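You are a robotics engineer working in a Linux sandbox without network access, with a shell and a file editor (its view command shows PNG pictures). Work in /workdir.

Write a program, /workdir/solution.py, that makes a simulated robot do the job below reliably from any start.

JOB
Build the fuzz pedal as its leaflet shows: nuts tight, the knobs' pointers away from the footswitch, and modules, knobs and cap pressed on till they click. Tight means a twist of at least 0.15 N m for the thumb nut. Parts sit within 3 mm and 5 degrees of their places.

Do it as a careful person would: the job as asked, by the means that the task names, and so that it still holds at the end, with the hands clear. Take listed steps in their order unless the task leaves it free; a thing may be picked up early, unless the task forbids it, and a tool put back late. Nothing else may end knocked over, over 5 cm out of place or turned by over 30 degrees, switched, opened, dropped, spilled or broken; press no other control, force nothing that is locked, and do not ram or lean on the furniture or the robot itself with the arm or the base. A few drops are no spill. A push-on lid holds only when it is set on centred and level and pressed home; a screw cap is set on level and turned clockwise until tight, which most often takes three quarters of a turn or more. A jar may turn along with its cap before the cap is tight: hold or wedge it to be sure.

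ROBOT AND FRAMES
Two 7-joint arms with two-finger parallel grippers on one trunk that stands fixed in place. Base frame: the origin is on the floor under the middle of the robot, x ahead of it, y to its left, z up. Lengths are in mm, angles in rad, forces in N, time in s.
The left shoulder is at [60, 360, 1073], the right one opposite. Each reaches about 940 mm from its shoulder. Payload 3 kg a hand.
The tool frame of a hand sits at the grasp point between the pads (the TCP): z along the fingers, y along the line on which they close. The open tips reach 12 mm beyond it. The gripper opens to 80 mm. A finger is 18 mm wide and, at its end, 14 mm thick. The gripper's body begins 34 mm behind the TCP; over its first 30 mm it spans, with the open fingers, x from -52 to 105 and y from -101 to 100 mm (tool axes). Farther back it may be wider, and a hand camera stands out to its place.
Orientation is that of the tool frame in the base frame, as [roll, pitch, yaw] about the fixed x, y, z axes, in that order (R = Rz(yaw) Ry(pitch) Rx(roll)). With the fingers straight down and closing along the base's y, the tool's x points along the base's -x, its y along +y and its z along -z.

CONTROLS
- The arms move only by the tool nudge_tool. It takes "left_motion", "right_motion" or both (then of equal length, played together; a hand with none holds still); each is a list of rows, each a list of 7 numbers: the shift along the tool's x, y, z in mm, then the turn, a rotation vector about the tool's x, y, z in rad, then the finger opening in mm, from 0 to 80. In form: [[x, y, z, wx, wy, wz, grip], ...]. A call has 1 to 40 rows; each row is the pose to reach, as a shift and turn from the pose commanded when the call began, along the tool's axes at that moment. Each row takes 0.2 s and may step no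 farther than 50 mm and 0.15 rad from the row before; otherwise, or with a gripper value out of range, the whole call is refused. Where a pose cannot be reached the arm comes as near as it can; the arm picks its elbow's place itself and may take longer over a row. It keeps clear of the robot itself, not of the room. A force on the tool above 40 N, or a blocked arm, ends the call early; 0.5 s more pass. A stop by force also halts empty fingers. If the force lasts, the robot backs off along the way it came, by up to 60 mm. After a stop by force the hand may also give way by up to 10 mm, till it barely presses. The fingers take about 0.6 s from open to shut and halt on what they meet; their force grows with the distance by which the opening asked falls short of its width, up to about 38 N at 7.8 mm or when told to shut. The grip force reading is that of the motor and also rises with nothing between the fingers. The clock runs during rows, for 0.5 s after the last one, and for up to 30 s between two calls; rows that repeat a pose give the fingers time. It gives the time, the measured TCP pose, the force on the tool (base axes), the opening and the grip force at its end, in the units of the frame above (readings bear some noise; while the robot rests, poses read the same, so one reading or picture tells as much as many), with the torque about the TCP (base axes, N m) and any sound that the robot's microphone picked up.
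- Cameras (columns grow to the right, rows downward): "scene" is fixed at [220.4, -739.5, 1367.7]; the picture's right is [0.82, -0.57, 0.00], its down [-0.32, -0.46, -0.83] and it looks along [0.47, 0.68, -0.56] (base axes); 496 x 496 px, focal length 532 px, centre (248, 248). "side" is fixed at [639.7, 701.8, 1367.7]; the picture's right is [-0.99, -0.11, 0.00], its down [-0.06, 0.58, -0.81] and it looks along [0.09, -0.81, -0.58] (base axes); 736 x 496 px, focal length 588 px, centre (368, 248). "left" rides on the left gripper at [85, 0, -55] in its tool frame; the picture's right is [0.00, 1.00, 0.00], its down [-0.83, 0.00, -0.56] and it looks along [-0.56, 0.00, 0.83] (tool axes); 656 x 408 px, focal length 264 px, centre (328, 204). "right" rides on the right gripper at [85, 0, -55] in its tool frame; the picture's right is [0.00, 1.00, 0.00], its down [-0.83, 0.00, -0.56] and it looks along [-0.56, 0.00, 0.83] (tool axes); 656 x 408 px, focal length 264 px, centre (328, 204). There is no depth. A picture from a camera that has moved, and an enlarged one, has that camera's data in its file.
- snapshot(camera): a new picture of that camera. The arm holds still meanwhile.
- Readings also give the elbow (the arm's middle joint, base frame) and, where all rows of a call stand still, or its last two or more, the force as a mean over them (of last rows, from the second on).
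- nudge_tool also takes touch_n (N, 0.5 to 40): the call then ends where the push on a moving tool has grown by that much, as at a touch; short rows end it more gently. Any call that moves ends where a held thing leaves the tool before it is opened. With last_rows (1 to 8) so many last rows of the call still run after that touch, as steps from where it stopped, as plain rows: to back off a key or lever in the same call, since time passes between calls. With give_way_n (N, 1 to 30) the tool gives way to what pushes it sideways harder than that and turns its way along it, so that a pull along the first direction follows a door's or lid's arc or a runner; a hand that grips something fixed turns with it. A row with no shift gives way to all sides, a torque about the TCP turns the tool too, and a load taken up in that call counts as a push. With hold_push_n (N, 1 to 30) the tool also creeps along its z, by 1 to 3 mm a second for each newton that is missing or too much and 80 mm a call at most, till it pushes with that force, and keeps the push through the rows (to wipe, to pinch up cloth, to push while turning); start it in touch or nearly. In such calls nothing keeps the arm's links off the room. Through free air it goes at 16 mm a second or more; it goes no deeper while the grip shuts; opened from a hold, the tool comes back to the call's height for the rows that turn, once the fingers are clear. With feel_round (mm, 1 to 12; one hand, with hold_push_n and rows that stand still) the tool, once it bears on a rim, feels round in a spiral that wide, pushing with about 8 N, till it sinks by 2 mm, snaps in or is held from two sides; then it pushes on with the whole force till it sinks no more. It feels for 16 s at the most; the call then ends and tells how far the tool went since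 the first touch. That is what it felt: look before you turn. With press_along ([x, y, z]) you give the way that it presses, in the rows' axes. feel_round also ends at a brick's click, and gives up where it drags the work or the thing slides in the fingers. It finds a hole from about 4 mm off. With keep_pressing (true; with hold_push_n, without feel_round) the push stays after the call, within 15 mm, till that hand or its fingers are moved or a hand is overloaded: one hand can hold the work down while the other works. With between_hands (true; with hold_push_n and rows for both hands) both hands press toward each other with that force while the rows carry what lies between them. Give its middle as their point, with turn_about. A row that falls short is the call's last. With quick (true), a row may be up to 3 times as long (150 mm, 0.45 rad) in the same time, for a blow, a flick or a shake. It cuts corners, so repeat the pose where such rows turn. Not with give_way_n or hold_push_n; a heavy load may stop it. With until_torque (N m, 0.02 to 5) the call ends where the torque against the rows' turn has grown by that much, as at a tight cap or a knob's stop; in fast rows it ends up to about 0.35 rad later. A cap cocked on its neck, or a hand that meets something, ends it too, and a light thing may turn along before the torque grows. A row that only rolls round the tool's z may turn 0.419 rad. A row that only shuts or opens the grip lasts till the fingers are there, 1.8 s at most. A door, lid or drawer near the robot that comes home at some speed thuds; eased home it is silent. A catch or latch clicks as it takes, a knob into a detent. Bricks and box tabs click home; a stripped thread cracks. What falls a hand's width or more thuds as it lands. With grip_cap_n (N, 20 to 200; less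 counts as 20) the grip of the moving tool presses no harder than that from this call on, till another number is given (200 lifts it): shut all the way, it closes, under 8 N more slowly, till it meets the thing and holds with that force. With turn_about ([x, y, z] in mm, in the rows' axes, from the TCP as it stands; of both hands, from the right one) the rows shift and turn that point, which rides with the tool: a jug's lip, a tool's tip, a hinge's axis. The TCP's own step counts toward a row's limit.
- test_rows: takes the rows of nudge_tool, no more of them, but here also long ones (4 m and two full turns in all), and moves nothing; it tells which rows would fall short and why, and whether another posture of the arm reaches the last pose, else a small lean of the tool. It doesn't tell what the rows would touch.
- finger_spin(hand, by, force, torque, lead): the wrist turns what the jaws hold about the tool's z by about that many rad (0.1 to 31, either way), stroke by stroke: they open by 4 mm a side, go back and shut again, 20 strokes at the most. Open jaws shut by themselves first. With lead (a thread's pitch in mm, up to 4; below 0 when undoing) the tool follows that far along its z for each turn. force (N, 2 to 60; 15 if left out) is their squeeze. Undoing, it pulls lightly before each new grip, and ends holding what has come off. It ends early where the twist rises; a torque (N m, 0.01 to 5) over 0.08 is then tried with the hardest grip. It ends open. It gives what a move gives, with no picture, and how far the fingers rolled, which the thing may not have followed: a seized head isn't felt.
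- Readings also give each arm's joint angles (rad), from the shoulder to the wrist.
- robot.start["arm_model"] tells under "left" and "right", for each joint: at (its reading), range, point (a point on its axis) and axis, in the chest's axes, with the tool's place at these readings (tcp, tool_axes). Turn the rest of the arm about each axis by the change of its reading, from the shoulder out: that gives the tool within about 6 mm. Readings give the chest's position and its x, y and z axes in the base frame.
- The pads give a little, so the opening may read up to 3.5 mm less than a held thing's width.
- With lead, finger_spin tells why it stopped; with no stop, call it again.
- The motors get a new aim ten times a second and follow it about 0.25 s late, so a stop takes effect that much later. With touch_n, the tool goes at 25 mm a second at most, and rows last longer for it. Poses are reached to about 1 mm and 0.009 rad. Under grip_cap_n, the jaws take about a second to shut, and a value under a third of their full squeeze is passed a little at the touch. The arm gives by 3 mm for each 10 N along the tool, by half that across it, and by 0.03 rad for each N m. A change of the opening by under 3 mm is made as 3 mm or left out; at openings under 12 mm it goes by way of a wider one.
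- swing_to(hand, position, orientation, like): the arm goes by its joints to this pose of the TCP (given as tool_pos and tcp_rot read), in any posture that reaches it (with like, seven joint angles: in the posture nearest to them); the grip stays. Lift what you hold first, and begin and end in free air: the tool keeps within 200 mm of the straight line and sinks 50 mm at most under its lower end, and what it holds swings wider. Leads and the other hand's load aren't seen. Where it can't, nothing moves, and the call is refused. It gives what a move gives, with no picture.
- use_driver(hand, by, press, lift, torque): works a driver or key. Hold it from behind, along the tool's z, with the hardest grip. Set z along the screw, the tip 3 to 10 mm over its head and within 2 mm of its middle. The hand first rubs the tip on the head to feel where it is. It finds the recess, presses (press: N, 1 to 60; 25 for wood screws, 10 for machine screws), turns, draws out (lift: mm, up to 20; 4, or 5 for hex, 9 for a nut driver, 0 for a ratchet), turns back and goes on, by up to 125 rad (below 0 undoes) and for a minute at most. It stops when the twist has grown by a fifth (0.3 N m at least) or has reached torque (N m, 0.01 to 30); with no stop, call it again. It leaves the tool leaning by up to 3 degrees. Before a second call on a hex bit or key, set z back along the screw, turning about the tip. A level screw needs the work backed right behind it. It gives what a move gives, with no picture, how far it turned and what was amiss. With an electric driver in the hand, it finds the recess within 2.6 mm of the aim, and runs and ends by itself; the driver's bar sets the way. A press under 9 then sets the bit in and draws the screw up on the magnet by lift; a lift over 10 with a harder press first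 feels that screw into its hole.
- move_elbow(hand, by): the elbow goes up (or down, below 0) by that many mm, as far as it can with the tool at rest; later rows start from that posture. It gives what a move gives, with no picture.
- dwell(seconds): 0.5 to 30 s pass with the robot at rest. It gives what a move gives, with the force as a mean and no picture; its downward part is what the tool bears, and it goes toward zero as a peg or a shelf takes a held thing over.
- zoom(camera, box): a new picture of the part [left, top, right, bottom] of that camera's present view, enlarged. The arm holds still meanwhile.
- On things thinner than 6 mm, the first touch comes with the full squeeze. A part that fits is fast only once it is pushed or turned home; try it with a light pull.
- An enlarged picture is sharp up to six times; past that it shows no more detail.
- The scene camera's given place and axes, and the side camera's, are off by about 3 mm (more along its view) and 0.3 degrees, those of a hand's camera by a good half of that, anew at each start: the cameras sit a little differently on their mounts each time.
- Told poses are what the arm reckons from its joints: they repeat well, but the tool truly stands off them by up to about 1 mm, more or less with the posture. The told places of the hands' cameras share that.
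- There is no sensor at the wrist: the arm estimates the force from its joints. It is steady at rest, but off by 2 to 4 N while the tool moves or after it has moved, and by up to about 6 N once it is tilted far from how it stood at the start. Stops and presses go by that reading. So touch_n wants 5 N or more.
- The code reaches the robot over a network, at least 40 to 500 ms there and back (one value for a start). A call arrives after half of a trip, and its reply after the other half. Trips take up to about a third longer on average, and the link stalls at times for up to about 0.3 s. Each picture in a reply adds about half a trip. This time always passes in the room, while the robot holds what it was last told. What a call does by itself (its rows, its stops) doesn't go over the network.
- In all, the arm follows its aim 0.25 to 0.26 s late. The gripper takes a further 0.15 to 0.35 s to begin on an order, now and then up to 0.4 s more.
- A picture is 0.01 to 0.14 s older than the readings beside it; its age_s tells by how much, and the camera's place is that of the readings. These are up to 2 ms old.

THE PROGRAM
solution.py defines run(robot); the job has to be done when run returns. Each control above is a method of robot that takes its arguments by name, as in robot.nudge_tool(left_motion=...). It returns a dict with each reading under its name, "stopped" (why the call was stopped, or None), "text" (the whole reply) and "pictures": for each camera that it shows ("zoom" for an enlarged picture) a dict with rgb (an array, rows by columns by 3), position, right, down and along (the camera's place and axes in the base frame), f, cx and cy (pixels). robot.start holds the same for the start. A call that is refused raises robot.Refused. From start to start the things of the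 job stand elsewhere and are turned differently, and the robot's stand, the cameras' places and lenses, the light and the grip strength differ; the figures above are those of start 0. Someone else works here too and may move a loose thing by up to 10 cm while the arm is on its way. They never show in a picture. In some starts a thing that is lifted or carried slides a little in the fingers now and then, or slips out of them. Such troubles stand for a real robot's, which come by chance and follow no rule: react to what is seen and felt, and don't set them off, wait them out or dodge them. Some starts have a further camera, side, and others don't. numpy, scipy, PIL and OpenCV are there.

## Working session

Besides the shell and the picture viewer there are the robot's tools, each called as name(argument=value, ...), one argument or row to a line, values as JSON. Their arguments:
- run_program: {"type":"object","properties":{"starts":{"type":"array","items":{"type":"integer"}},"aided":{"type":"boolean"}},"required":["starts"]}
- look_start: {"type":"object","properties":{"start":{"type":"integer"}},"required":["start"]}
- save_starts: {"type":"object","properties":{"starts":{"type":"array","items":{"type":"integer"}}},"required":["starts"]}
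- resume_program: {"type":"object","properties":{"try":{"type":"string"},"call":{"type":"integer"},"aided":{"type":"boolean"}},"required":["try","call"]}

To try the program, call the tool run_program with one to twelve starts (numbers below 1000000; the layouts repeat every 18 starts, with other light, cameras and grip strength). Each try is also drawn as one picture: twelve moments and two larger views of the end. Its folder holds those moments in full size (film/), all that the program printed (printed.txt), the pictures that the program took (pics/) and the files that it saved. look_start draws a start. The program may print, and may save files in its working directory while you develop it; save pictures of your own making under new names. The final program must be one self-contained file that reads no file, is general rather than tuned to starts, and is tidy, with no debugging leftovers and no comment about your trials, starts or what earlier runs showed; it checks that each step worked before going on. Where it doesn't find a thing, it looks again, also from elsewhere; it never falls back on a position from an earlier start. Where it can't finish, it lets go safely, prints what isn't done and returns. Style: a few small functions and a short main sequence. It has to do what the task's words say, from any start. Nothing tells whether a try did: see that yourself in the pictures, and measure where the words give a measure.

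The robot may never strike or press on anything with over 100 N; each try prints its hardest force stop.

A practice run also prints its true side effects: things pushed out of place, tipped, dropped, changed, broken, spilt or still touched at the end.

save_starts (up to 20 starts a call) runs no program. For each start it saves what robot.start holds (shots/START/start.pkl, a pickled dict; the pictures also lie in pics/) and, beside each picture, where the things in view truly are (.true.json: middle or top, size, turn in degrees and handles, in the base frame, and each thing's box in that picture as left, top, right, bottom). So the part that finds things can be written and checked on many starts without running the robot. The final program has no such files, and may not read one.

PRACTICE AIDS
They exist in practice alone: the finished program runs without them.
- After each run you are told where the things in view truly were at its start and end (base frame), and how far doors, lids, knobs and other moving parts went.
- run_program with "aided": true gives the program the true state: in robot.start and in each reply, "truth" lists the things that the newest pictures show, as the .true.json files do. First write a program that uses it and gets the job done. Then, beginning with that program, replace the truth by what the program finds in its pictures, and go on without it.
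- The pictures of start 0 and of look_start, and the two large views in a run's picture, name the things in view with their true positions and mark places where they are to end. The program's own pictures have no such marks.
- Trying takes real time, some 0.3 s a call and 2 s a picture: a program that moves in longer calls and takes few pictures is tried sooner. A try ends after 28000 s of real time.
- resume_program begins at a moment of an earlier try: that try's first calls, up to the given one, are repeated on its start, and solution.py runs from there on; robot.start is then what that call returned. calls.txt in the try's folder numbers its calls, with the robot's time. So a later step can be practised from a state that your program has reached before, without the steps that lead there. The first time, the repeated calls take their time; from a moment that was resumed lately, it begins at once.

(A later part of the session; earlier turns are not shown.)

```bash
cd /workdir; ls; wc -l src/*.py; cat build.sh; cat src/a_geom.py src/b_parts.py src/c_view.py
```

```text
__pycache__
build.sh
collect.py
cp
dev.py
dims.pkl
dims.py
dims2.py
exp.py
fing.pkl
fing.py
fing2.py
fitdev.py
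hooks.py
lg.sh
lib.py
limit.txt
mk_looks.py
mont.py
o1.txt
o2.txt
pics
reach.pkl
runs
shots
solution.py
solution_042.py
src
src_bak1
src_bak2
src_bak3
src_bak4
start0
t_bench.py
t_cal.py
t_cal2.py
t_fits.py
t_knob.py
t_loc.py
t_mot.py
t_plan.py
t_reach.py
t_rest.py
t_survey.py
tri.py
v
  202 src/a_geom.py
  190 src/b_parts.py
  194 src/c_view.py
  238 src/d_arm.py
  128 src/e_find.py
  192 src/f_plan.py
  182 src/g_bench.py
  211 src/h_job.py
 1537 total
#!/bin/bash
# build.sh final -> self-contained solution.py ; build.sh dev -> logging version
cd /workdir
if [ "$1" = dev ]; then echo "exec(open('/workdir/lib.py').read()); exec(open('/workdir/hooks.py').read())" > solution.py
else cat src/[a-h]_*.py > solution.py; fi
python -m py_compile solution.py && wc -l solution.py
import re
from collections import namedtuple
from contextlib import suppress
from copy import copy
from itertools import islice, product, takewhile

import cv2
import numpy as np
from scipy import ndimage
from scipy.optimize import linprog
from scipy.spatial.transform import Rotation

UP = np.array([0.0, 0.0, 1.0])


class Trouble(Exception):
    """A step did not go as planned."""


class Stuck(Exception):
    """The job cannot be finished."""


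def required(value, lack):
    if not value:
        raise Trouble(lack)
    return value


# ---------------------------------------------------------------- poses

def unit(v):
    return v / (np.linalg.norm(v, axis=-1, keepdims=True) + 1e-12)


def frame(place=(0, 0, 0), turn=(0, 0, 0)):
    """4 x 4 pose from a position and a rotation vector."""
    pose = np.eye(4)
    pose[:3, :3] = Rotation.from_rotvec(turn).as_matrix()
    pose[:3, 3] = place
    return pose


def level(place, yaw=0.0):
    return frame(place, yaw * UP)


def apply(pose, points):
    return np.asarray(points, float) @ pose[:3, :3].T + pose[:3, 3]


def inverse(pose):
    return np.linalg.inv(pose)


def turn_of(pose):
    return Rotation.from_matrix(pose[:3, :3]).as_rotvec()


def angle_between(pose, other):
    return np.linalg.norm(turn_of(inverse(pose) @ other))


def yaw_of(pose):
    return np.arctan2(pose[1, 0] - pose[0, 1], pose[0, 0] + pose[1, 1])


def lean_of(pose):
    return np.arccos(np.clip(pose[2, 2], -1, 1))


def shifted(pose, by):
    return frame(by) @ pose


def turned(pose, turn):
    """The pose turned about its own origin by a rotation vector in base axes."""
    result = frame(turn=turn) @ pose
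    result[:3, 3] = pose[:3, 3]
    return result


def squared(pose):
    """The pose tipped till its steepest axis is plumb."""
    axis = pose[:3, np.abs(pose[2, :3]).argmax()]
    return turned(pose, Rotation.align_vectors(np.sign(axis[2]) * UP, axis)[0].as_rotvec())


# ---------------------------------------------------------------- shapes

class Solid:
    """Convex body between two rings of corners, with points sampled along its edges.

    A smooth body has no creases in its side and no rounding at its foot."""

    def __init__(self, low, high, colour, rounding=0.0, smooth=False, flat=0):
        low, high = np.array(low, float), np.array(high, float)
        self.low, self.high, self.colour, self.flat = low, high, colour, flat
        self.corners = np.vstack([low, high])
        ahead = np.roll(np.arange(len(low)), -1)
        sides = unit(np.cross(low[ahead] - low, high - low))
        self.normals = np.vstack([sides, UP, -UP])
        self.reach = (self.normals @ self.corners.T).max(axis=1)
        step = np.clip(np.ptp(self.corners, axis=0).max() / 24, 0.8, 3.0)
        self.edges = []
        for i, j in enumerate(ahead):
            if flat:
                self.sample(high[i], high[j], flat * UP, flat * UP, 0.0, True, step)
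                continue
            self.sample(high[i], high[j], sides[i], UP, rounding, True, step)
            self.sample(low[i], low[j], sides[i], -UP, rounding * (not smooth), True, step)
            self.sample(low[j], high[j], sides[i], sides[j], rounding * (not smooth), not smooth, step)

    def sample(self, start, end, face, other, rounding, crease, step):
        length = np.linalg.norm(end - start)
        count = max(1, round(length / step))
        inset = rounding * (face + other) / (1 + face @ other)
        for share in (np.arange(count) + 0.5) / count:
            point = start + share * (end - start) - inset
            self.edges.append([*point, *(end - start) / length, *face, *other, rounding, crease, length / count])

    def filling(self, step):
        """Points spread through the body."""
        limits = zip(self.corners.min(axis=0), self.corners.max(axis=0))
        axes = [np.linspace(low, high, int(np.ceil((high - low) / step)) + 1) for low, high in limits]
        points = np.stack(np.meshgrid(*axes), axis=-1).reshape(-1, 3)
        return np.vstack([self.corners, points[(points @ self.normals.T < self.reach + 0.01).all(axis=1)]])

    def blocks(self, points, eye):
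        """Which of the points this body hides from the eye."""
        room = self.reach - 0.1 - points @ self.normals.T
        rate = (eye - points) @ self.normals.T
        share = room / np.where(np.abs(rate) < 1e-9, 1e-9, rate)
        enter = np.where(rate < 0, share, 0).max(axis=1)
        return np.maximum(enter, 0) < np.where(rate >= 0, share, 1).min(axis=1)


def box(x, y, z, colour, rounding=0.0, flat=0):
    """Box between the limits x, y and z; flat makes it a mere marking that faces up (1) or down (-1)."""
    (x0, x1), (y0, y1) = sorted(x), sorted(y)
    ring = [(x0, y0), (x1, y0), (x1, y1), (x0, y1)]
    return Solid([(*c, z[0]) for c in ring], [(*c, z[1]) for c in ring], colour, rounding, flat=flat)


def rod(x, y, radius, z, colour, rounding=0.0, sides=24, top=None, flat=0):
    """Upright cylinder or, with another radius at its top, a cone."""
    angles = (np.arange(sides) + 0.5) * 2 * np.pi / sides
    rings = [[(x + r * np.cos(a), y + r * np.sin(a), height) for a in angles]
             for r, height in ((radius, z[0]), (top or radius, z[1]))]
    return Solid(*rings, colour, rounding, smooth=sides > 12, flat=flat)


def hole(x, y, radius, z, facing=1):
    return rod(x, y, radius, (z - 0.01, z), None, flat=facing)


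class Shape:
    """A rigid thing made of solids."""

    def __init__(self, solids):
        self.solids = solids
        self.bodies = [solid for solid in solids if not solid.flat]
        self.edges = np.vstack([solid.edges for solid in solids])
        self.owner = np.concatenate([[i] * len(solid.edges) for i, solid in enumerate(solids)])
        self.rank = np.arange(len(self.edges)) * 0.618034 % 1
        self.corners = np.vstack([solid.corners for solid in solids])
        self.middle = (self.corners.min(axis=0) + self.corners.max(axis=0)) / 2
        self.radius = np.linalg.norm(self.corners - self.middle, axis=1).max()
        self.filling = np.vstack([solid.filling(np.clip(self.radius / 12, 3, 20)) for solid in solids])
        self.patches = [(solid.colour, 0.7 * corner + 0.3 * solid.corners.mean(axis=0)) for solid in solids
                        if solid.colour for corner in solid.corners[::len(solid.corners) // 8]]

    def nears(self, points, margin):
        """Whether any of the points lies within a margin of the shape."""
        return any((points @ solid.normals.T < solid.reach + margin).all(axis=1).any() for solid in self.bodies)

    def hides(self, pose, points, eye):
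        back = inverse(pose)
        points, eye = apply(back, points), apply(back, eye)
        hidden = np.zeros(len(points), bool)
        near = np.linalg.norm(np.cross(unit(points - eye), self.middle - eye), axis=1) < self.radius
        for solid in self.bodies if near.any() else ():
            hidden[near] |= solid.blocks(points[near], eye)
        return hidden

    def contours(self, pose, eye, gap):
        """Edge points seen from the eye, about gap apart, with their directions and sharpness."""
        eye = apply(inverse(pose), eye)
        point, along, face, other = (self.edges[:, i:i + 3] for i in (0, 3, 6, 9))
        rounding, crease = self.edges[:, 12:13], self.edges[:, 13] > 0
        view = unit(eye - point)
        facing = [(side * view).sum(axis=1) > 0 for side in (face, other)]
        outline = facing[0] != facing[1]
        across = unit(np.cross(along, view))
        across *= np.sign((across * (face + other)).sum(axis=1, keepdims=True))
        point = point + rounding * np.where(outline[:, None], across, unit(face + other))
        index = np.flatnonzero((outline | (facing[0] & crease)) & (self.rank * gap < self.edges[:, 14]))
        for i, solid in enumerate(self.solids):
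            if not solid.flat:
                index = index[~solid.blocks(point[index], eye) | (self.owner[index] == i)]
        sharp = np.where(outline, 1, 1 / (1 + (rounding[:, 0] / 0.8) ** 4))
        return apply(pose, point[index]), along[index] @ pose[:3, :3].T, sharp[index]


# ---------------------------------------------------------------- the kit
# Every part has its origin in the middle of its underside, z up. In the pedal, x runs from
# the footswitch to the knobs and y to the left.

STUDS = [(2.0, 60.5), (2.0, -60.5)]
SHAFTS = [(40.0, 42.0), (40.0, 0.0), (40.0, -42.0)]
SWITCH = (-37.0, 0.0)
SOCKETS = {"red": (16.0, 21.0), "yellow": (16.0, -21.0)}


def peg(place, radius, tip, z):
    """A rod that narrows to its tip."""
    return [rod(*place, radius, z[:2], None), rod(*place, radius, z[1:], None, top=tip)]


def stud_solids(base):
    return [solid for stud in STUDS for solid in peg(stud, 2.55, 1.55, np.add(base, (39, 54.4, 55.9)))]


def shaft_solids(base):
    z = np.add(base, (12.8, 21.3, 32.3, 33.6, 42, 44))
    solids = [rod(*SWITCH, 6, z[[1, 3]], None), *peg(SWITCH, 3.5, 2.7, z[3:])]
    for shaft in SHAFTS:
        solids += [rod(*shaft, 3.85, z[[0, 2]], None), *peg(shaft, 2.85, 2.25, z[[2, 4, 5]])]
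    return solids


def case_solids():
    solids = [box((-58, 58), (-70, 70), (0.5, 6), "orange"), rod(*SWITCH, 4, (6, 12), None)]
    for side in (-1, 1):
        solids += [box((-60, 60), (side * 69.3, side * 72.5), (0, 39), "orange", 0.8),
                   box((side * 56.8, side * 60), (-72.5, 72.5), (0, 39), "orange", 0.8),
                   rod(16, side * 44, 4, (6, 12), None), rod(16, side * 44, 1.5, (12, 19), None),
                   rod(48, side * 44, 4, (6, 12), None),
                   box((-29.7 + side * 24.5, -29.7 + side * 26.5), (22, 54), (6, 14), None)]
        solids += [box((x, x + 10), (38 + side * 14, 38 + side * 16), (6, 14), None) for x in (-54.2, -15.2)]
    return solids + [rod(*stud, 6, (6, 39), None) for stud in STUDS] + stud_solids(0)


def board_solids():
    solids = [box((4.1, 53.8), (-51.8, 51.8), (0, 1.8), "green"), box((-50.8, 4.1), (-13.9, 13.9), (0, 1.8), "green"),
              box((-46, -28), (-9, 9), (1.8, 21.3), "blue", 0.5), hole(16, 44, 2.2, 1.8), hole(16, -44, 2.2, 1.8),
              *(rod(*shaft, 8.1, (1.8, 12.8), None) for shaft in SHAFTS), *shaft_solids(0)]
    for colour, (x, y) in SOCKETS.items():
        for side in (-1, 1):
            solids += [box((x + side * 6.3, x + side * 8.4), (y - 10.45, y + 10.45), (1.8, 6.7), colour),
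                       box((x - 6.3, x + 6.3), (y + side * 8.35, y + side * 10.45), (1.8, 6.7), colour)]
    return solids


def lid_solids(bottom):
    return [box((-60, 60), (-72.5, 72.5), (bottom, 3), "orange"), box((-3, 7), (-20, 20), (3, 21.5), None, 1.5),
            hole(*SWITCH, 7.25, 3), *(hole(*shaft, 5.2, 3) for shaft in SHAFTS),
            *(hole(*stud, 2.95, 3) for stud in STUDS)]


def mat_solids():
    rests = [((74, 130), 210), ((0, 130), 237), ((0, 130), 253), ((74, 130), 280), ((20, 120), -215), ((20, 120), -275)]
    return [box((-172.5, 172.5), (-367.5, 367.5), (-8, 0), "grey")] + [box(x, (y - 4, y + 4), (0, 8), None) for x, y in rests]


SHAPES = {
    "mat": Shape(mat_solids()),
    "case": Shape(case_solids()),
    "board": Shape(board_solids()),
    "lid": Shape(lid_solids(0)),
    "shut case": Shape(lid_solids(-39) + stud_solids(-39) + shaft_solids(-27)),
    "battery": Shape([box((-24, 8), (-13.2, 13.2), (0, 17.1), "blue", 1.4),
                      box((8, 21.4), (-13.2, 13.2), (0, 17.1), "pale", 1.4)]),
    "red": Shape([box((-6.05, 6.05), (-8, 8), (0, 19), "red", 1.2)]),
    "yellow": Shape([box((-6.05, 6.05), (-8, 8), (0, 19), "yellow", 1.2)]),
    "nut": Shape([rod(0, 0, 12.55, (4, 13), "yellow", sides=12), rod(0, 0, 7, (0, 4), None),
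                  hole(0, 0, 2.8, 13), hole(0, 0, 2.8, 0, -1)]),
    "knob": Shape([rod(0, 0, 9.4, (0, 16.5), "dark", 1.1),
                   box((0.9, 8.9), (-0.85, 0.85), (16.5, 16.6), "pale", flat=1), hole(0, 0, 3.1, 0, -1)]),
    "cap": Shape([rod(0, 0, 12.05, (0, 13), "pale", 1.0), hole(0, 0, 3.7, 0, -1)]),
}
# The mouths of the bores, by which the ends of a round part are told apart.
BORES = {kind: Shape([solid for solid in SHAPES[kind].solids if solid.flat and not solid.colour])
         for kind in ("nut", "knob", "cap")}
# For each part, in the leaflet's order: what it sits on, its places in the pedal, how far over
# a place it begins to engage and how far over it it first bears, and what makes it fast.
Seat = namedtuple("Seat", "owner places entry bears fixing")
SEATS = {"battery": Seat("case", [(-29.75, 38, 6)], 8, 2, None),
         "board": Seat("case", [(0, 0, 12)], 7, 0, None),
         "red": Seat("board", [(*SOCKETS["red"], 13.8)], 5, 0.2, "snap"),
         "yellow": Seat("board", [(*SOCKETS["yellow"], 13.8)], 5, 0.2, "snap"),
         "lid": Seat("case", [(0, 0, 39)], 17, 0, None),
         "nut": Seat("lid", [(*stud, 42) for stud in STUDS], 14, 5.2, "thread"),
         "knob": Seat("lid", [(*shaft, 44) for shaft in SHAFTS], 12, 1.2, "snap"),
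         "cap": Seat("lid", [(*SWITCH, 46.2)], 10, 1.2, "snap")}
KIT = ["case", "lid", "board", "battery", "nut", "nut", "red", "yellow", "cap", "knob", "knob", "knob"]
MAIN_COLOUR = {"case": "orange", "lid": "orange", "board": "green", "battery": "blue", "red": "red",
               "yellow": "yellow", "nut": "yellow", "cap": "pale", "knob": "dark"}


def spins(count, repeats=1):
    """Turns about z, evenly spread over the share of a circle after which a part looks the same."""
    return [level((0, 0, 0), 2 * np.pi * i / count / repeats) for i in range(count)]


def spun(turns, *rests):
    return [turn @ rest for turn, rest in product(turns, rests)]


UPRIGHT, LYING, INVERTED, _ = QUARTERS = [frame(turn=(0, i * np.pi / 2, 0)) for i in range(4)]
EDGEWAYS = frame(turn=(np.pi / 2, 0, 0))
MODULE_RESTS = spun(spins(12, 2), LYING, UPRIGHT, EDGEWAYS)
# The ways in which a part may lie on the table.
RESTS = {"case": spins(90), "lid": spins(90), "board": spins(72), "red": MODULE_RESTS, "yellow": MODULE_RESTS,
         "battery": spun(spins(48), UPRIGHT, EDGEWAYS) + spun(spins(12, 2), *QUARTERS[1::2]),
         "nut": spun(spins(3, 12), UPRIGHT, INVERTED) + spun(spins(24), LYING),
< truncated lines 379-381 >
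... for spin in spins(count)]
# The poses in which a part looks the same. A module does so upside down, but snaps in only one way up.
MODULE_TWINS = spun(spins(2), UPRIGHT, frame((0, 0, 19), (0, np.pi, 0)))
TWINS = {"red": MODULE_TWINS, "yellow": MODULE_TWINS, "nut": spins(12), "cap": spins(12)}


def resting(shape, turn, place):
    """The pose of a shape that is turned so, with its middle over the place and its lowest point on it."""
    corners = apply(turn, shape.corners)
    return shifted(turn, place - np.r_[apply(turn, shape.middle)[:2], corners[:, 2].min()])


class Part:
    def __init__(self, kind, pose):
        self.kind, self.shape, self.pose, self.twins = kind, SHAPES[kind], pose, TWINS.get(kind, [UPRIGHT])
        self.mounted = self.covered = self.wedged = False

    def at(self, pose):
        moved = copy(self)
        moved.pose = pose
        return moved

    @property
    def ends(self):
        """One twin for each end that may be the upper one."""
        return {round(twin[2, 2]): twin for twin in self.twins}.values()

    @property
    def inverted(self):
        return all((self.pose @ end)[2, 2] < -0.5 for end in self.ends)

    @property
    def middle(self):
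        return apply(self.pose, self.shape.middle)


class Relief:
    """The height of whatever stands on the table, on a grid of 2 mm, with a slope for the leaflet behind the mat."""

    def __init__(self, mat, parts):
        behind = np.arange(350, 1150, 2) - mat.pose[0, 3] - 230
        self.heights = np.tile(mat.pose[2, 3] - 8 + 2 * behind.clip(0), (800, 1)).astype(np.float32)
        bodies = [apply(part.pose, solid.corners) for part in [mat, *parts] for solid in part.shape.bodies]
        for corners in sorted(bodies, key=lambda corners: corners[:, 2].max()):
            cv2.fillConvexPoly(self.heights, cv2.convexHull(self.cells(corners)), corners[:, 2].max())
        self.grown = {}

    @staticmethod
    def cells(points):
        return np.clip(np.round((points[..., :2] - (350, -800)) / 2), 0, (399, 799)).astype(np.int32)

    def under(self, points, margin=0):
        """The greatest height within the margin around each point."""
        if margin not in self.grown:
            disc = cv2.getStructuringElement(cv2.MORPH_ELLIPSE, (margin | 1, margin | 1))
            self.grown[margin] = cv2.dilate(self.heights, disc)
        cells = self.cells(points)
        return self.grown[margin][cells[..., 1], cells[..., 0]]

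    def clearance(self, points, margin):
        return (points[..., 2] - self.under(points, margin)).min(axis=-1)

    def support(self, shape, pose):
        """The pose tipped and lowered till the shape rests on the relief."""
        centre, points = apply(pose, shape.middle), apply(pose, shape.filling)
        x, y, _ = (points - centre).T
        rise, *tilt = linprog([1, 0, 0], np.c_[-np.ones(len(x)), -y, x], points[:, 2] - self.under(points),
                              bounds=[(None, None), (-0.5, 0.5), (-0.5, 0.5)]).x
        return frame(centre + rise * UP, (*tilt, 0)) @ shifted(pose, -centre)

    def settle(self, part):
        """The pose of a resting part, with the small error in its seen height taken out."""
        gap = self.clearance(apply(part.pose, part.shape.filling), 0)
        return shifted(part.pose, -np.clip(gap, -2.5, 2.5) * UP)


# ---------------------------------------------------------------- pictures

class View:
    """A picture with its camera's pose and whatever stands in front of it."""

    def __init__(self, rgb, f, centre, pose, grey, screens=()):
        self.rgb, self.f, self.centre, self.pose, self.grey = rgb, f, np.array(centre), pose, grey
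        self.eye, self.size, self.screens = pose[:3, 3], np.array(rgb.shape[1::-1]), list(screens)
        red, green, blue = cv2.split(np.log(rgb.astype(np.float32) + 20))
        tones = cv2.merge([(red + green + blue) * 0.2, red - green, (red + green) / 2 - blue])
        self.tones = cv2.GaussianBlur(tones, (0, 0), 0.8)

    def project(self, points):
        local = (points - self.eye) @ self.pose[:3, :3]
        return self.centre + self.f * local[..., :2] / np.maximum(local[..., 2:], 1.0)

    def scale(self, point):
        """Pixels per millimetre at a point."""
        return self.f / max((point - self.eye) @ self.pose[:3, 2], 1.0)

    def ground(self, pixels, height):
        """Where the rays through pixels meet the level plane at a height."""
        slope = (np.asarray(pixels, float) - self.centre) / self.f
        rays = slope @ self.pose[:3, :2].T + self.pose[:3, 2]
        return self.eye + rays * (height - self.eye[2]) / np.minimum(rays[..., 2:], -1e-3)

    def window(self, point, half, grain):
        """The square that reaches half around a point, at one pixel for each grain millimetres."""
        factor, side = 1 / (grain * self.scale(point)), 2 * int(half / grain) + 1
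        shift = side // 2 - factor * self.project(point)
        smooth = cv2.GaussianBlur(self.rgb, (0, 0), max(0.4 / factor, 0.3))
        rgb = cv2.warpAffine(smooth, np.c_[factor * np.eye(2), shift], (side, side), borderMode=cv2.BORDER_REPLICATE)
        return View(rgb, self.f * factor, self.centre * factor + shift, self.pose, self.grey, self.screens)

    def shows(self, points, margin=3):
        pixels = self.project(points)
        seen = ((pixels > margin) & (pixels < self.size - 1 - margin)).all(axis=1)
        for shape, pose in self.screens:
            seen[seen] = ~shape.hides(pose, points[seen], self.eye)
        return seen

    def colours(self, grain):
        """Masks of the kit's colours, judged against the grey of the mat."""
        smooth = cv2.GaussianBlur(self.rgb.astype(np.float32), (0, 0), 1.0)
        red, green, blue = cv2.split(np.log((smooth + 8) / (self.grey + 8)))
        redness, yellowness, light = red - green, green - blue, (red + green + blue) / 3
        coarse = cv2.resize(light, None, fx=grain / 6, fy=grain / 6, interpolation=cv2.INTER_AREA)
        light = light - cv2.resize(ndimage.median_filter(coarse, 9), light.shape[::-1])
        neutral = (np.abs(redness) < 0.23) & (np.abs(yellowness + 0.08) < 0.25)
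        return {"orange": (redness > 0.48) & (redness < 0.92) & (yellowness < 0.8), "red": redness > 0.8,
                "yellow": (yellowness > 0.7) & (redness > 0) & (redness < 0.55),
                "green": (redness < -0.14) & (yellowness > 0.15), "blue": (yellowness < -0.14) & (redness < 0.2),
                "pale": neutral & (light > 0.2), "dark": neutral & (light < -0.1),
                "grey": np.hypot(redness, yellowness) < 0.12}

    def contours(self, shape, pose, gap=0.0):
        """Visible edge points of a shape, their pixels, the normals there and their sharpness."""
        points, along, sharp = shape.contours(pose, self.eye, gap)
        seen = self.shows(points)
        pixels = self.project(points[seen])
        tangent = unit(self.project(points[seen] + 0.1 * along[seen]) - pixels)
        return points[seen], pixels, tangent[:, ::-1] * (1, -1), sharp[seen]

    def edge_offsets(self, pixels, normals, reach):
        """For each pixel, how far along its normal the likeliest edge lies, and its contrast."""
        steps = np.arange(-np.ceil(reach) - 2, np.ceil(reach) + 2.1, 0.5)
        profile = 0
        for aside in (-1.5, 0.0, 1.5):
            middle = pixels + aside * normals[:, ::-1] * (1, -1)
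            grid = (middle[:, None] + steps[:, None] * normals[:, None]).astype(np.float32)
            profile += cv2.remap(self.tones, grid, None, cv2.INTER_LINEAR, borderMode=cv2.BORDER_REPLICATE) / 3
        slope = np.linalg.norm(profile[:, 4:] - profile[:, :-4], axis=2)
        before, at, after, steps = slope[:, :-2], slope[:, 1:-1], slope[:, 2:], steps[3:-3]
        merit = np.sqrt(at) * (at >= before) * (at > after) * np.exp(-(steps / reach) ** 2)
        rows, best = np.arange(len(pixels)), merit.argmax(axis=1)
        before, at, after = before[rows, best], at[rows, best], after[rows, best]
        fraction = np.clip((after - before) / (4 * at - 2 * before - 2 * after + 1e-9), -1, 1)
        return steps[best] + 0.5 * fraction, at * (merit[rows, best] > 0)


def fit(shape, pose, views, spread, reach=2.5, axes=np.eye(3)):
    """Moves a shape till its edges lie on those in the views; gives its pose and how well it matches.

    spread tells how far the given pose may be off, in mm along and in rad about the axes."""
    centre, stiffness = apply(pose, shape.middle), 1 / np.square(spread)
    change, fitted = np.zeros(6), pose
    for reach in np.geomspace(reach, 0.4, 8):
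        normal, pull, matches = np.diag(stiffness), -stiffness * change, []
        for view in views:
            scale = view.scale(centre)
            points, pixels, normals, sharp = view.contours(shape, fitted, 2 / scale)
            if len(points) < 8:
                continue
            offsets, contrast = view.edge_offsets(pixels, normals, max(1.5, reach * scale))
            grain, strength = max(0.15, 0.35 / scale), np.clip(contrast / 0.1, 0, 1) ** 2
            weight = strength * sharp / (1 + (offsets / max(0.6, 0.4 * reach * scale)) ** 2) ** 2
            weight *= 60 / max(len(points), 120) / grain ** 2
            lean = ((pixels - view.centre) * normals).sum(axis=1) / view.f
            across = np.c_[normals, -lean] @ view.pose[:3, :3].T
            rates = np.hstack([across @ axes, np.cross(points - centre, across) @ axes])
            normal = normal + rates.T @ (rates * weight[:, None])
            pull = pull + rates.T @ (weight * offsets / scale)
            near = np.abs(offsets) < (2 + shape.radius / 70) * grain * scale
            matches.append(strength * near @ sharp / max(sharp.sum(), 20))
        change = change + np.linalg.solve(normal, pull)
        fitted = frame(centre + axes @ change[:3], axes @ change[3:]) @ shifted(pose, -centre)
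    return fitted, min(matches, default=0)


def best_fit(shape, guesses, *details):
    return max((fit(shape, guess, *details) for guess in guesses), key=lambda result: result[1])


def sweep(shape, pose, view, spans, axes=np.eye(3)):
    """Slides a shape along the first two axes and turns it about the third to where it lies most on edges.

    It tries a grid of poses for each of the spans in turn."""
    for span in spans:
        centre, steps, options = apply(pose, shape.middle), np.linspace(-span, span, 21), [(0, pose)]
        points, _, normals, sharp = view.contours(shape, pose, 5 / view.scale(centre))
        blur = span * view.scale(centre) / 25
        smooth = cv2.GaussianBlur(view.tones, (0, 0), blur) * np.hypot(blur, 2)
        slopes = [cv2.Sobel(smooth, -1, *way, ksize=3) / 4 for way in ((1, 0), (0, 1))]
        shifts = np.array(list(product(steps, steps))) @ axes[:, :2].T
        for step in steps if len(points) else ():
            turn = frame(centre, step / shape.radius * axes[:, 2]) @ frame(-centre)
            pixels = view.project(apply(turn, points) + shifts[:, None]).astype(np.float32)
            across = sum(cv2.remap(slope, pixels, None, cv2.INTER_LINEAR) * normal[:, None]
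                         for slope, normal in zip(slopes, normals.T))
            contrast = (across ** 2).sum(axis=2)
            ratings = contrast / (contrast + 0.01) @ sharp
            options.append((ratings.max(), shifted(turn @ pose, shifts[ratings.argmax()])))
        _, pose = max(options, key=lambda option: option[0])
    return pose


class Search:
    """Slides poses of a shape over a view, by span at most, and rates them by edges and colours."""

    def __init__(self, shape, view, middle, span):
        self.shape, self.grain = shape, max(0.7, shape.radius / 45)
        self.view = view.window(middle, 1.15 * shape.radius + span + 4 * self.grain, self.grain)
        self.slide = int(span / self.grain)
        slopes = [cv2.Sobel(self.view.tones, cv2.CV_32F, *way, ksize=3) / 4 for way in ((1, 0), (0, 1))]
        maps = self.view.colours(self.grain)
        for way, angle in enumerate(np.arange(8) * np.pi / 8):
            slope = np.linalg.norm(slopes[0] * np.cos(angle) + slopes[1] * np.sin(angle), axis=2)
            maps[way] = slope / (slope + 0.1)
        self.maps = {name: np.pad(values.astype(np.float32), self.slide) for name, values in maps.items()}

    def mean(self, names, pixels):
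        side, spots = 2 * self.slide + 1, np.clip(pixels.round().astype(int), 0, self.view.size - 1)
        return sum(self.maps[name][v:v + side, u:u + side] for name, (u, v) in zip(names, spots)) / max(len(names), 8)

    def rate(self, pose):
        """The best rating of a pose, and the pose slid to where it earns that."""
        view, centre = self.view, apply(pose, self.shape.middle)
        _, pixels, normals, _ = view.contours(self.shape, pose, 2.5 * self.grain)
        ways = np.round(np.arctan2(normals[:, 1], normals[:, 0]) * 8 / np.pi).astype(int) % 8
        colours, patches = zip(*self.shape.patches)
        edges, colours = self.mean(ways, pixels), self.mean(colours, view.project(apply(pose, patches)))
        best = np.unravel_index((edges + 0.25 * colours).argmax(), edges.shape)
        place = view.ground(view.project(centre) + best[::-1] - self.slide, centre[2])
        return edges[best] + 0.6 * colours[best], shifted(pose, place - centre)

    def best(self, poses):
        return max(map(self.rate, poses), key=lambda entry: entry[0])

    def leaders(self, poses, count):
        """The few best rated poses that differ in their turn, and the best one that has its ends swapped."""
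        rated, kept = sorted(map(self.rate, poses), key=lambda entry: -entry[0]), []
        for rating, pose in takewhile(lambda entry: entry[0] > rated[0][0] - count / 30 and len(kept) < count, rated):
            if all(angle_between(pose, other) > 1.8 / count for _, other in kept):
                kept.append((rating, pose))
        swapped = [entry for entry in rated if lean_of(inverse(entry[1]) @ rated[0][1]) > 2.8]
        return kept + swapped[:1]

    def prop(self, pose, relief):
        """The best rating and pose near the given one in which the shape rests on a relief."""
        for _ in range(3):
            rating, pose = self.best(relief.support(self.shape, turned(pose, yaw * UP)) for yaw in (-0.06, 0, 0.06))
        return rating, pose

    def climb(self, rating, pose):
        """Tilts, turns and raises a pose for as long as its rating grows."""
        for step in np.array([3, 3, 1.5, 1.5, 1.5, 1.5, 1]) * self.grain:
            centre = apply(pose, self.shape.middle)
            turns = [frame(centre, axis * step / self.shape.radius * 1.5) @ shifted(pose, -centre)
                     for axis in np.vstack([np.eye(3), -np.eye(3)])]
            raised = [shifted(pose, way * step * unit(self.view.eye - centre)) for way in (-2, 2)]
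            rating, pose = self.best([pose] + turns + (raised if self.shape.radius > 20 else []))
        return rating, pose
```

```bash
cd /workdir; cat src/d_arm.py src/e_find.py
```

```text
# ---------------------------------------------------------------- the hands

TIP, PLAY = 12.0, 6.0
PITCH, TIGHT = 0.8, 0.3
PUSHES = (24, 30, 36, 40)
EASY_POSTURE = [0, 0.2, 0, 2.1, 0, 0.9]
DOWN = frame(turn=(0, np.pi, 0))
MOUNT = frame((85, 0, -55), (0, -np.radians(34.25), 0)) @ level((0, 0, 0), np.pi / 2)
# Edges of the two fingers that the hand's camera sees, in the tool frame with the jaws shut.
FINGER_CORNERS = np.array([
    [(9, -13.9, 9.17), (9, -8.86, 9.55), (9, -8.95, -6.07), (9, -14.05, -6.07),
     (9, -15.43, -6.2), (10, -21.48, -16.81), (9, -7.27, -6.46), (-9, -7.27, -6.5)],
    [(9, 14.22, 9.33), (9, 9.09, 9.59), (9, 9.23, -6.18), (9, 14.31, -6.19),
     (9, 15.65, -6.01), (10, 21.51, -16.39), (9, 7.39, -6.57), (-9, 7.37, -6.57)]])
FINGER_EDGES = [(0, 1), (1, 2), (3, 0), (4, 5), (6, 7)]


def finger_solids():
    rings = [[(-x, 0, z), (x, 0, z), (x, y, z), (-x, y, z)]
             for x, y, z in ((11, 26, -34), (10, 21.5, -17), (9.2, 14.5, -5), (9.2, 14.2, TIP))]
    return [Solid(low, high, None) for low, high in zip(rings, rings[1:])]


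FINGER = Shape(finger_solids())
PALM = Shape([box((-32, 32), (-101, 101), (-64, -34), None), box((-52, -32), (-25, 25), (-70, -46), None),
              box((60, 105), (-15, 15), (-80, -36), None), rod(0, 0, 48, (-160, -64), None, sides=8)])


def finger_poses(gap):
    return [spin @ frame((0, gap / 2, 0)) for spin in spins(2)]


def finger_points(gap):
    return np.vstack([apply(pose, FINGER.filling) for pose in finger_poses(gap)])


class FingerEdges:
    """The fingers' sharp edges at an opening, in the form that fit takes."""
    middle, radius = np.zeros(3), 0

    def __init__(self, gap):
        corners = FINGER_CORNERS + np.array([[(0, -gap / 2, 0)], [(0, gap / 2, 0)]])
        start, end = (corners[:, ends].reshape(-1, 3) for ends in np.transpose(FINGER_EDGES))
        shares = np.linspace(0.2, 0.8, 12)
        self.points = np.vstack([start + share * (end - start) for share in shares])
        self.along = np.vstack([unit(end - start)] * len(shares))

    def contours(self, pose, eye, gap):
        return apply(pose, self.points), self.along @ pose[:3, :3].T, np.ones(len(self.points), bool)


def hand_pose(place, yaw=0.0, tilt=(0, 0, 0)):
    """Fingers down, turned by yaw and then tilted by a rotation vector."""
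    return frame(place, tilt) @ level((0, 0, 0), yaw) @ DOWN


def tilt_of(hand):
    axis = np.cross(-UP, hand[:3, 2])
    return unit(axis) * np.arctan2(np.linalg.norm(axis), -hand[2, 2])


def wrapped(angle):
    return (angle + np.pi) % (2 * np.pi) - np.pi


class Arm:
    """One arm with its gripper and camera. Its poses are reckoned from the camera's told place."""

    def __init__(self, robot, name):
        self.robot, self.name, self.side = robot, name, 1 if name == "left" else -1
        model = robot.start["arm_model"][name]
        self.shoulder = np.array(model["point"][0]) + robot.start["chest position"]
        self.roll_sense = np.sign(np.dot(model["axis"][-1], model["tool_axes"][2]))
        self.roll_range = sorted(self.roll_sense * np.array(model["range"][-1]))
        self.mount, self.grey, self.opening = MOUNT, np.full(3, 60.0), 80.0
        self.offset, self.twist, self.slack = np.zeros(3), np.zeros(3), frame()
        self.held, self.hold, self.clicked = None, None, False
        self.focus = robot.start["pictures"][name]["f"]
        self.read(robot.start)

    def read(self, reply):
        turn = Rotation.from_euler("xyz", reply[self.name + "_tcp_rot"]).as_rotvec()
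        self.told = frame(reply[self.name + "_tool_pos"], turn)
        self.gap, joints = reply[self.name + "_finger_gap"], reply[self.name + "_joint angles"]
        self.roll, self.elbow_drift = self.roll_sense * joints[-1], abs(joints[2])
        self.stopped = reply.get("stopped")
        self.clicked |= bool(re.search("heard.*(snap|click)", reply.get("text", "")))
        self.reckon()

    def reckon(self):
        self.pose = shifted(turned(self.told, self.twist), self.offset)
        if self.held:
            self.held.pose = self.pose @ self.hold

    def picture(self, box=None):
        """The whole view of the hand's camera, or a box of it enlarged."""
        if box is None:
            picture = self.robot.snapshot(camera=self.name)["pictures"][self.name]
        else:
            picture = self.robot.zoom(camera=self.name, box=[int(edge) for edge in box])["pictures"]["zoom"]
        axes = np.transpose([picture[name] for name in ("right", "down", "along")])
        pose = frame(picture["position"], Rotation.from_matrix(axes).as_rotvec()) @ inverse(MOUNT)
        self.offset, self.twist = pose[:3, 3] - self.told[:3, 3], turn_of(pose @ inverse(self.told))
        self.reckon()
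        fingers = [(FINGER, self.pose @ pose) for pose in finger_poses(self.gap)]
        return View(picture["rgb"], picture["f"], (picture["cx"] - 0.5, picture["cy"] - 0.5),
                    self.pose @ self.mount, self.grey, fingers)

    def close_up(self, points, margin):
        """An enlarged picture that holds the points with a margin."""
        local = apply(inverse(self.pose @ self.mount), points)
        pixels = self.focus * local[:, :2] / np.maximum(local[:, 2:], 30)
        low, high, whole = pixels.min(axis=0), pixels.max(axis=0), np.array([328, 204])
        half = whole * np.clip((((high - low) / 2 + margin * self.focus / local[:, 2].mean()) / whole).max(), 0.17, 1)
        middle = np.clip((low + high) / 2 + whole, half, 2 * whole - half)
        return self.picture([*(middle - half), *(middle + half)])

    def calibrate(self):
        """Finds how the camera really sits, from where it sees the open fingers."""
        view = self.picture((128, 159, 528, 408))
        view.screens = []
        guesses = [self.pose @ frame(offset) for offset in product((0, -2, 2, -4, 4), repeat=3)]
        seen, _ = best_fit(FingerEdges(self.gap), guesses, [view], [2] * 3 + [0.001] * 3, 2.5)
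        self.mount = inverse(seen) @ view.pose

    def see_held(self):
        """Measures how the held part sits in the fingers."""
        view = self.close_up(apply(self.held.pose, self.held.shape.corners), 6)
        pose = refind(self.held, view, [1, 0.08, 0.3, 0.01, 0.02, 0.02], self.pose[:3, [0, 2, 1]])
        self.hold = inverse(self.pose) @ pose
        self.reckon()

    def heading(self, place):
        return np.arctan2(*(place - self.shoulder)[1::-1])

    def wrist_turn(self, hand):
        """How far the last joint stands from the middle of its range."""
        yaw = yaw_of(frame(turn=-tilt_of(hand)) @ hand @ DOWN)
        return wrapped(yaw - self.heading(hand[:3, 3]) + 0.85 * self.side)

    def effort(self, hand):
        """How awkward a pose of the hand is; infinite where it is out of reach."""
        place, fingers, tilt = hand[:3, 3], hand[:3, 2], np.linalg.norm(tilt_of(hand))
        back = self.shoulder - place
        stretch = np.linalg.norm(back + 207 * fingers - 88 * unit(back - fingers * (back @ fingers)))
        aside, turn = abs(wrapped(np.arctan2(fingers[1], fingers[0]) - self.heading(place))), abs(self.wrist_turn(hand))
        if stretch > 711 or turn > 2.5 or (tilt > 0.65 and aside < 1.0):
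            return np.inf
        return tilt + max(0, stretch - 685) / 100 + 0.1 * max(0, turn - 1.5)

    def path(self, start, goal, step=45.0):
        """Evenly spaced poses from start to goal that keep the last joint within its range."""
        ends = [np.r_[hand[:3, 3], self.wrist_turn(hand) + self.heading(hand[:3, 3]) - 0.85 * self.side, tilt_of(hand)]
                for hand in (start, goal)]
        change = ends[1] - ends[0]
        count = int(max(np.linalg.norm(change[:3]) / step, (abs(change[3]) + np.linalg.norm(change[4:])) / 0.135)) + 1
        return [hand_pose(way[:3], way[3], way[4:]) for way in np.linspace(*ends, count + 1)[1:]]

    def nudge(self, rows, **options):
        self.read(self.robot.nudge_tool(**{self.name + "_motion": np.array(rows, float).tolist()}, **options))

    def play(self, poses, **options):
        """Runs through poses. Rows count from the commanded pose, which is off the hand's by some slack."""
        steps = [inverse(self.pose @ self.slack) @ pose for pose in poses]
        self.nudge([(*step[:3, 3], *turn_of(step), self.opening) for step in steps], **options)
        miss = inverse(self.pose) @ poses[-1]
        followed = not self.stopped and np.linalg.norm(miss[:3, 3]) < 2 and np.linalg.norm(turn_of(miss)) < 0.015
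        self.slack = frame(0.7 * miss[:3, 3], 0.7 * turn_of(miss)) if followed else frame()

    def move(self, goal, step=45.0, **options):
        """Moves in a line; gives False where the arm was stopped on the way."""
        for _ in range(12):
            poses = self.path(self.pose, goal, step)
            most = 20 if step > 10 else 38
            self.play(poses + [goal] * 2 if len(poses) <= most else poses[:most], **options)
            if self.stopped or len(poses) <= most:
                break
        return not self.stopped

    def go(self, goal, step=45.0, **options):
        """Moves through free air."""
        arrived = self.move(goal, step, **options) and np.linalg.norm(self.pose[:3, 3] - goal[:3, 3]) < 12
        required(arrived, f"the {self.name} hand did not get where it was to go")

    def rise(self, height):
        if self.pose[2, 3] < height - 1:
            self.go(shifted(self.pose, (height - self.pose[2, 3]) * UP), 15 if self.held else 30)

    def withdraw(self, goal):
        """Goes to a pose high over the table, and into an easy posture there if the elbow has drifted aside."""
        self.rise(goal[2, 3] - 100)
        self.move(goal)
        if self.elbow_drift > 0.7 or np.linalg.norm((self.pose - goal)[:3, 3]) > 12:
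            angles = Rotation.from_matrix(goal[:3, :3]).as_euler("xyz").tolist()
            self.read(self.robot.swing_to(hand=self.name, position=goal[:3, 3].tolist(), orientation=angles,
                                          like=EASY_POSTURE + [self.roll_sense * self.roll]))
            self.slack = frame()

    def park(self):
        self.withdraw(hand_pose((540, 430 * self.side, 1000), -1.2 * self.side))

    def grip(self, opening):
        self.opening = float(opening)
        self.play([self.pose] * 2)

    def release(self, by=8.0, rise=25):
        self.held = None
        self.grip(min(80, self.gap + by))
        self.move(shifted(self.pose, rise * UP), 8)

    def feel(self):
        """Feels round with the held part, which bears on a rim, till it sinks in."""
        self.nudge([(0, 0, 0, 0, 0, 0, self.opening)] * 2, hold_push_n=8, feel_round=2.5)
        self.slack = frame()

    def press(self, forces):
        """Pushes straight down with one force after the other till the held part clicks; gives whether it has."""
        way = [shifted(self.pose, -depth * UP) for depth in range(1, 41)]
        for force in forces:
            if not self.clicked:
                self.play(way, touch_n=force)
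        return self.clicked

    def screw(self, angle, step):
        """Turns the held nut clockwise, then takes a new hold of it; gives whether it resisted.

        The hand bears down while it turns, so that the light case does not turn along."""
        angle = max(0, min(angle, self.roll_range[1] - 0.15 - self.roll))
        ahead = np.linspace(0, angle, int(angle / step) + 2)
        flats = min(9, (self.roll + angle - self.roll_range[0] - 0.25) // (np.pi / 6))
        back, sunk = angle - np.linspace(0, max(flats, 0) * np.pi / 6, 13), PITCH * angle / (2 * np.pi)
        rows = [(0, 0, 0), *((5, turn, 0) for turn in ahead), (sunk, angle, 0), (sunk, angle, 0)]
        rows += [(sunk, turn, 33) for turn in back]
        self.nudge([(0, 0, depth, 0, 0, turn, opening) for depth, turn, opening in rows], until_torque=TIGHT)
        self.slack = frame()
        return "torque" in (self.stopped or "")


# ---------------------------------------------------------------- finding things

TABLE = 745.0
PEDAL_SPREAD = [2, 2, 0.12, 0.0007, 0.0007, 0.02]


def mat_grey(view):
    """The colour of the mat, which is the least red of the large things in the middle of the table."""
    points = np.array([(x, y, TABLE) for x in range(590, 920, 10) for y in range(-250, 250, 10)])
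    columns, rows = view.project(points[view.shows(points)]).astype(int).T
    colours = cv2.blur(view.rgb, (5, 5))[rows, columns].astype(float)
    warmth = colours[:, 0] / (colours[:, 2] + 1)
    return colours[np.abs(warmth - np.percentile(warmth, 35)) < 0.15].mean(axis=0)


def find_mat(views):
    cells = np.stack(np.meshgrid(np.arange(500, 1000, 2), np.arange(-640, 640, 2), TABLE), axis=-1)[:, :, 0]
    votes = sum(cv2.remap(view.colours(0.6)["grey"] - np.float32(0.25), view.project(cells).astype(np.float32),
                          None, cv2.INTER_NEAREST) for view in views)
    sums = cv2.blur(votes, (173, 368), borderType=cv2.BORDER_CONSTANT)
    guess = level(cells[np.unravel_index(sums.argmax(), sums.shape)])
    pose, _ = fit(SHAPES["mat"], guess, views, [20, 20, 10, 0.002, 0.002, 0.03], reach=8)
    return Part("mat", level(pose[:3, 3], yaw_of(pose)))


def colour_spots(kind, view, known, height, count, atop):
    """The places in a view where a part's colour is densest.

    The known parts are left out or, to find what lies atop them, only their solids that could pass for it."""
    shape, grain = SHAPES[kind], (view.eye[2] - height) / view.f
    mask, size = view.colours(grain)[MAIN_COLOUR[kind]].astype(np.float32), int(shape.radius / grain)
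    for part in known:
        for solid in part.shape.bodies:
            if not atop or solid.colour in (None, MAIN_COLOUR[kind]):
                outline = cv2.convexHull(view.project(apply(part.pose, solid.corners)).astype(np.int32))
                cv2.fillConvexPoly(mask, outline, 0)
                cv2.polylines(mask, [outline], True, 0, int((2 if atop else 6) / grain))
    density, spots = cv2.blur(cv2.blur(mask, (size, size)), (size, size)), []
    while len(spots) < count and density.max() > 0.12:
        pixel = np.array(np.unravel_index(density.argmax(), density.shape))[::-1]
        cv2.circle(density, pixel, int(1.3 * size), 0, -1)
        place = view.ground(pixel, height + shape.middle[2])
        if 540 < place[0] < 980 and abs(place[1]) < 570 and view.shows(place[None])[0]:
            spots.append(place)
    return spots


def bore_merit(kind, pose, view):
    """Positive where a bore that faces the camera is seen, negative where it is missing."""
    if kind not in BORES or len(view.contours(BORES[kind], pose)[0]) < 8:
        return 0
    _, match = fit(BORES[kind], pose, [view], [0.3] * 3 + [0.01] * 3, 0.8)
    return min(match - 0.4, 0.2) * min(1.5, 3 * abs(unit(view.eye - pose[:3, 3]) @ pose[:3, 2]))


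def locate(kind, view, middle, span, relief, expected=None):
    """Looks for a part that rests on the relief within span of a point; gives a rating, the match and its pose.

    A small part is sought more thoroughly where it is expected in a certain pose."""
    def add(guesses, uneven):
        for rating, pose in guesses:
            pose, match = fit(shape, pose, [view], spread_on(uneven), max(2.0, shape.radius / 20))
            options.append((rating + match + bore_merit(kind, pose, view) - uneven * 3 / shape.radius, match, pose))

    def best():
        return max(options, key=lambda option: option[0])

    shape, options = SHAPES[kind], []
    thorough = expected is not None and shape.radius < 30
    ground = np.median(relief.under(middle + shape.filling - shape.middle))
    place = view.ground(view.project(middle), ground + shape.middle[2]) - shape.middle[2] * UP
    search = Search(shape, view, place + shape.middle[2] * UP, span)
    flats = search.leaders((resting(shape, rest, place) for rest in RESTS[kind]), 16 if thorough else 3)
    add(flats, False)
    if expected is not None:
        add([search.rate(expected)], is_uneven(shape, expected, relief))
    for rating, pose in flats[:3]:
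        if best()[1] < 0.78 and is_uneven(shape, pose, relief):
            propped = search.prop(pose, relief)
            add([propped, search.climb(*propped), search.climb(rating, pose)], True)
    if thorough and best()[1] < (0.85 if is_uneven(shape, best()[2], relief) else 0.6):
        add(search.leaders((resting(shape, turn, place) for turn in spun(LEANS, *RESTS[kind])), 8), True)
    return best()


def track(part, view):
    """The pose of a large part that may have been moved by a hand's width."""
    _, pose = Search(part.shape, view, part.middle, 110).best(turned(part.pose, yaw * UP) for yaw in np.arange(-0.6, 0.61, 0.03))
    return fit(part.shape, sweep(part.shape, pose, view, [12, 4]), [view], PEDAL_SPREAD)[0]


def refind(part, view, spread, axes=np.eye(3)):
    """The exact pose of a part that may have slid along the first two axes or turned about the third."""
    pose, match = fit(part.shape, part.pose, [view], spread, 1.5, axes)
    for spans, enough in (([4], 0.9), ([min(24, 0.6 * part.shape.radius), 4], 0.52)):
        if match < enough:
            other, rival = fit(part.shape, sweep(part.shape, part.pose, view, spans, axes), [view], spread, 1.0, axes)
            pose, match = (other, rival) if rival > match + 0.08 else (pose, match)
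    required(match > 0.4, f"the {part.kind} is not seen where it should be")
    return pose


def is_uneven(shape, pose, relief):
    return np.ptp(relief.under(apply(pose, shape.filling), 9)) > 1


def spread_on(uneven):
    return [4, 4, 4, 0.1, 0.1, 0.2] if uneven else [4, 4, 1, 0.007, 0.007, 0.2]


def find_parts(kind, count, views, mat, known, misses=()):
    """The likeliest parts of a kind in the views, other than the known ones, each with its rating.

    Places where a closer look has missed such a part count for less."""
    shape, relief, options, found = SHAPES[kind], Relief(mat, known), [], []
    for atop, view in product({False, any(part.mounted for part in known)}, views):
        for spot in colour_spots(kind, view, known, mat.pose[2, 3], count + (1 if shape.radius > 20 else 4), atop):
            if spot[1] * np.sign(view.eye[1]) > -120 and (not atop or relief.under(spot, 12) > mat.pose[2, 3] + 1):
                rating, _, pose = locate(kind, view, spot, max(10, 0.45 * shape.radius), relief)
                missed = sum(miss.kind == kind and np.linalg.norm((miss.pose - pose)[:3, 3]) < 20 for miss in misses)
                options.append((rating - 0.3 * missed - 0.2 * atop, pose))
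    for rating, pose in sorted(options, key=lambda option: 0.3 * np.sin(lean_of(option[1])) - option[0]):
        part = Part(kind, pose)
        if all(np.linalg.norm(part.middle - other.middle) > 1.3 * shape.radius for _, other in found):
            found.append((rating, part))
    return found
```

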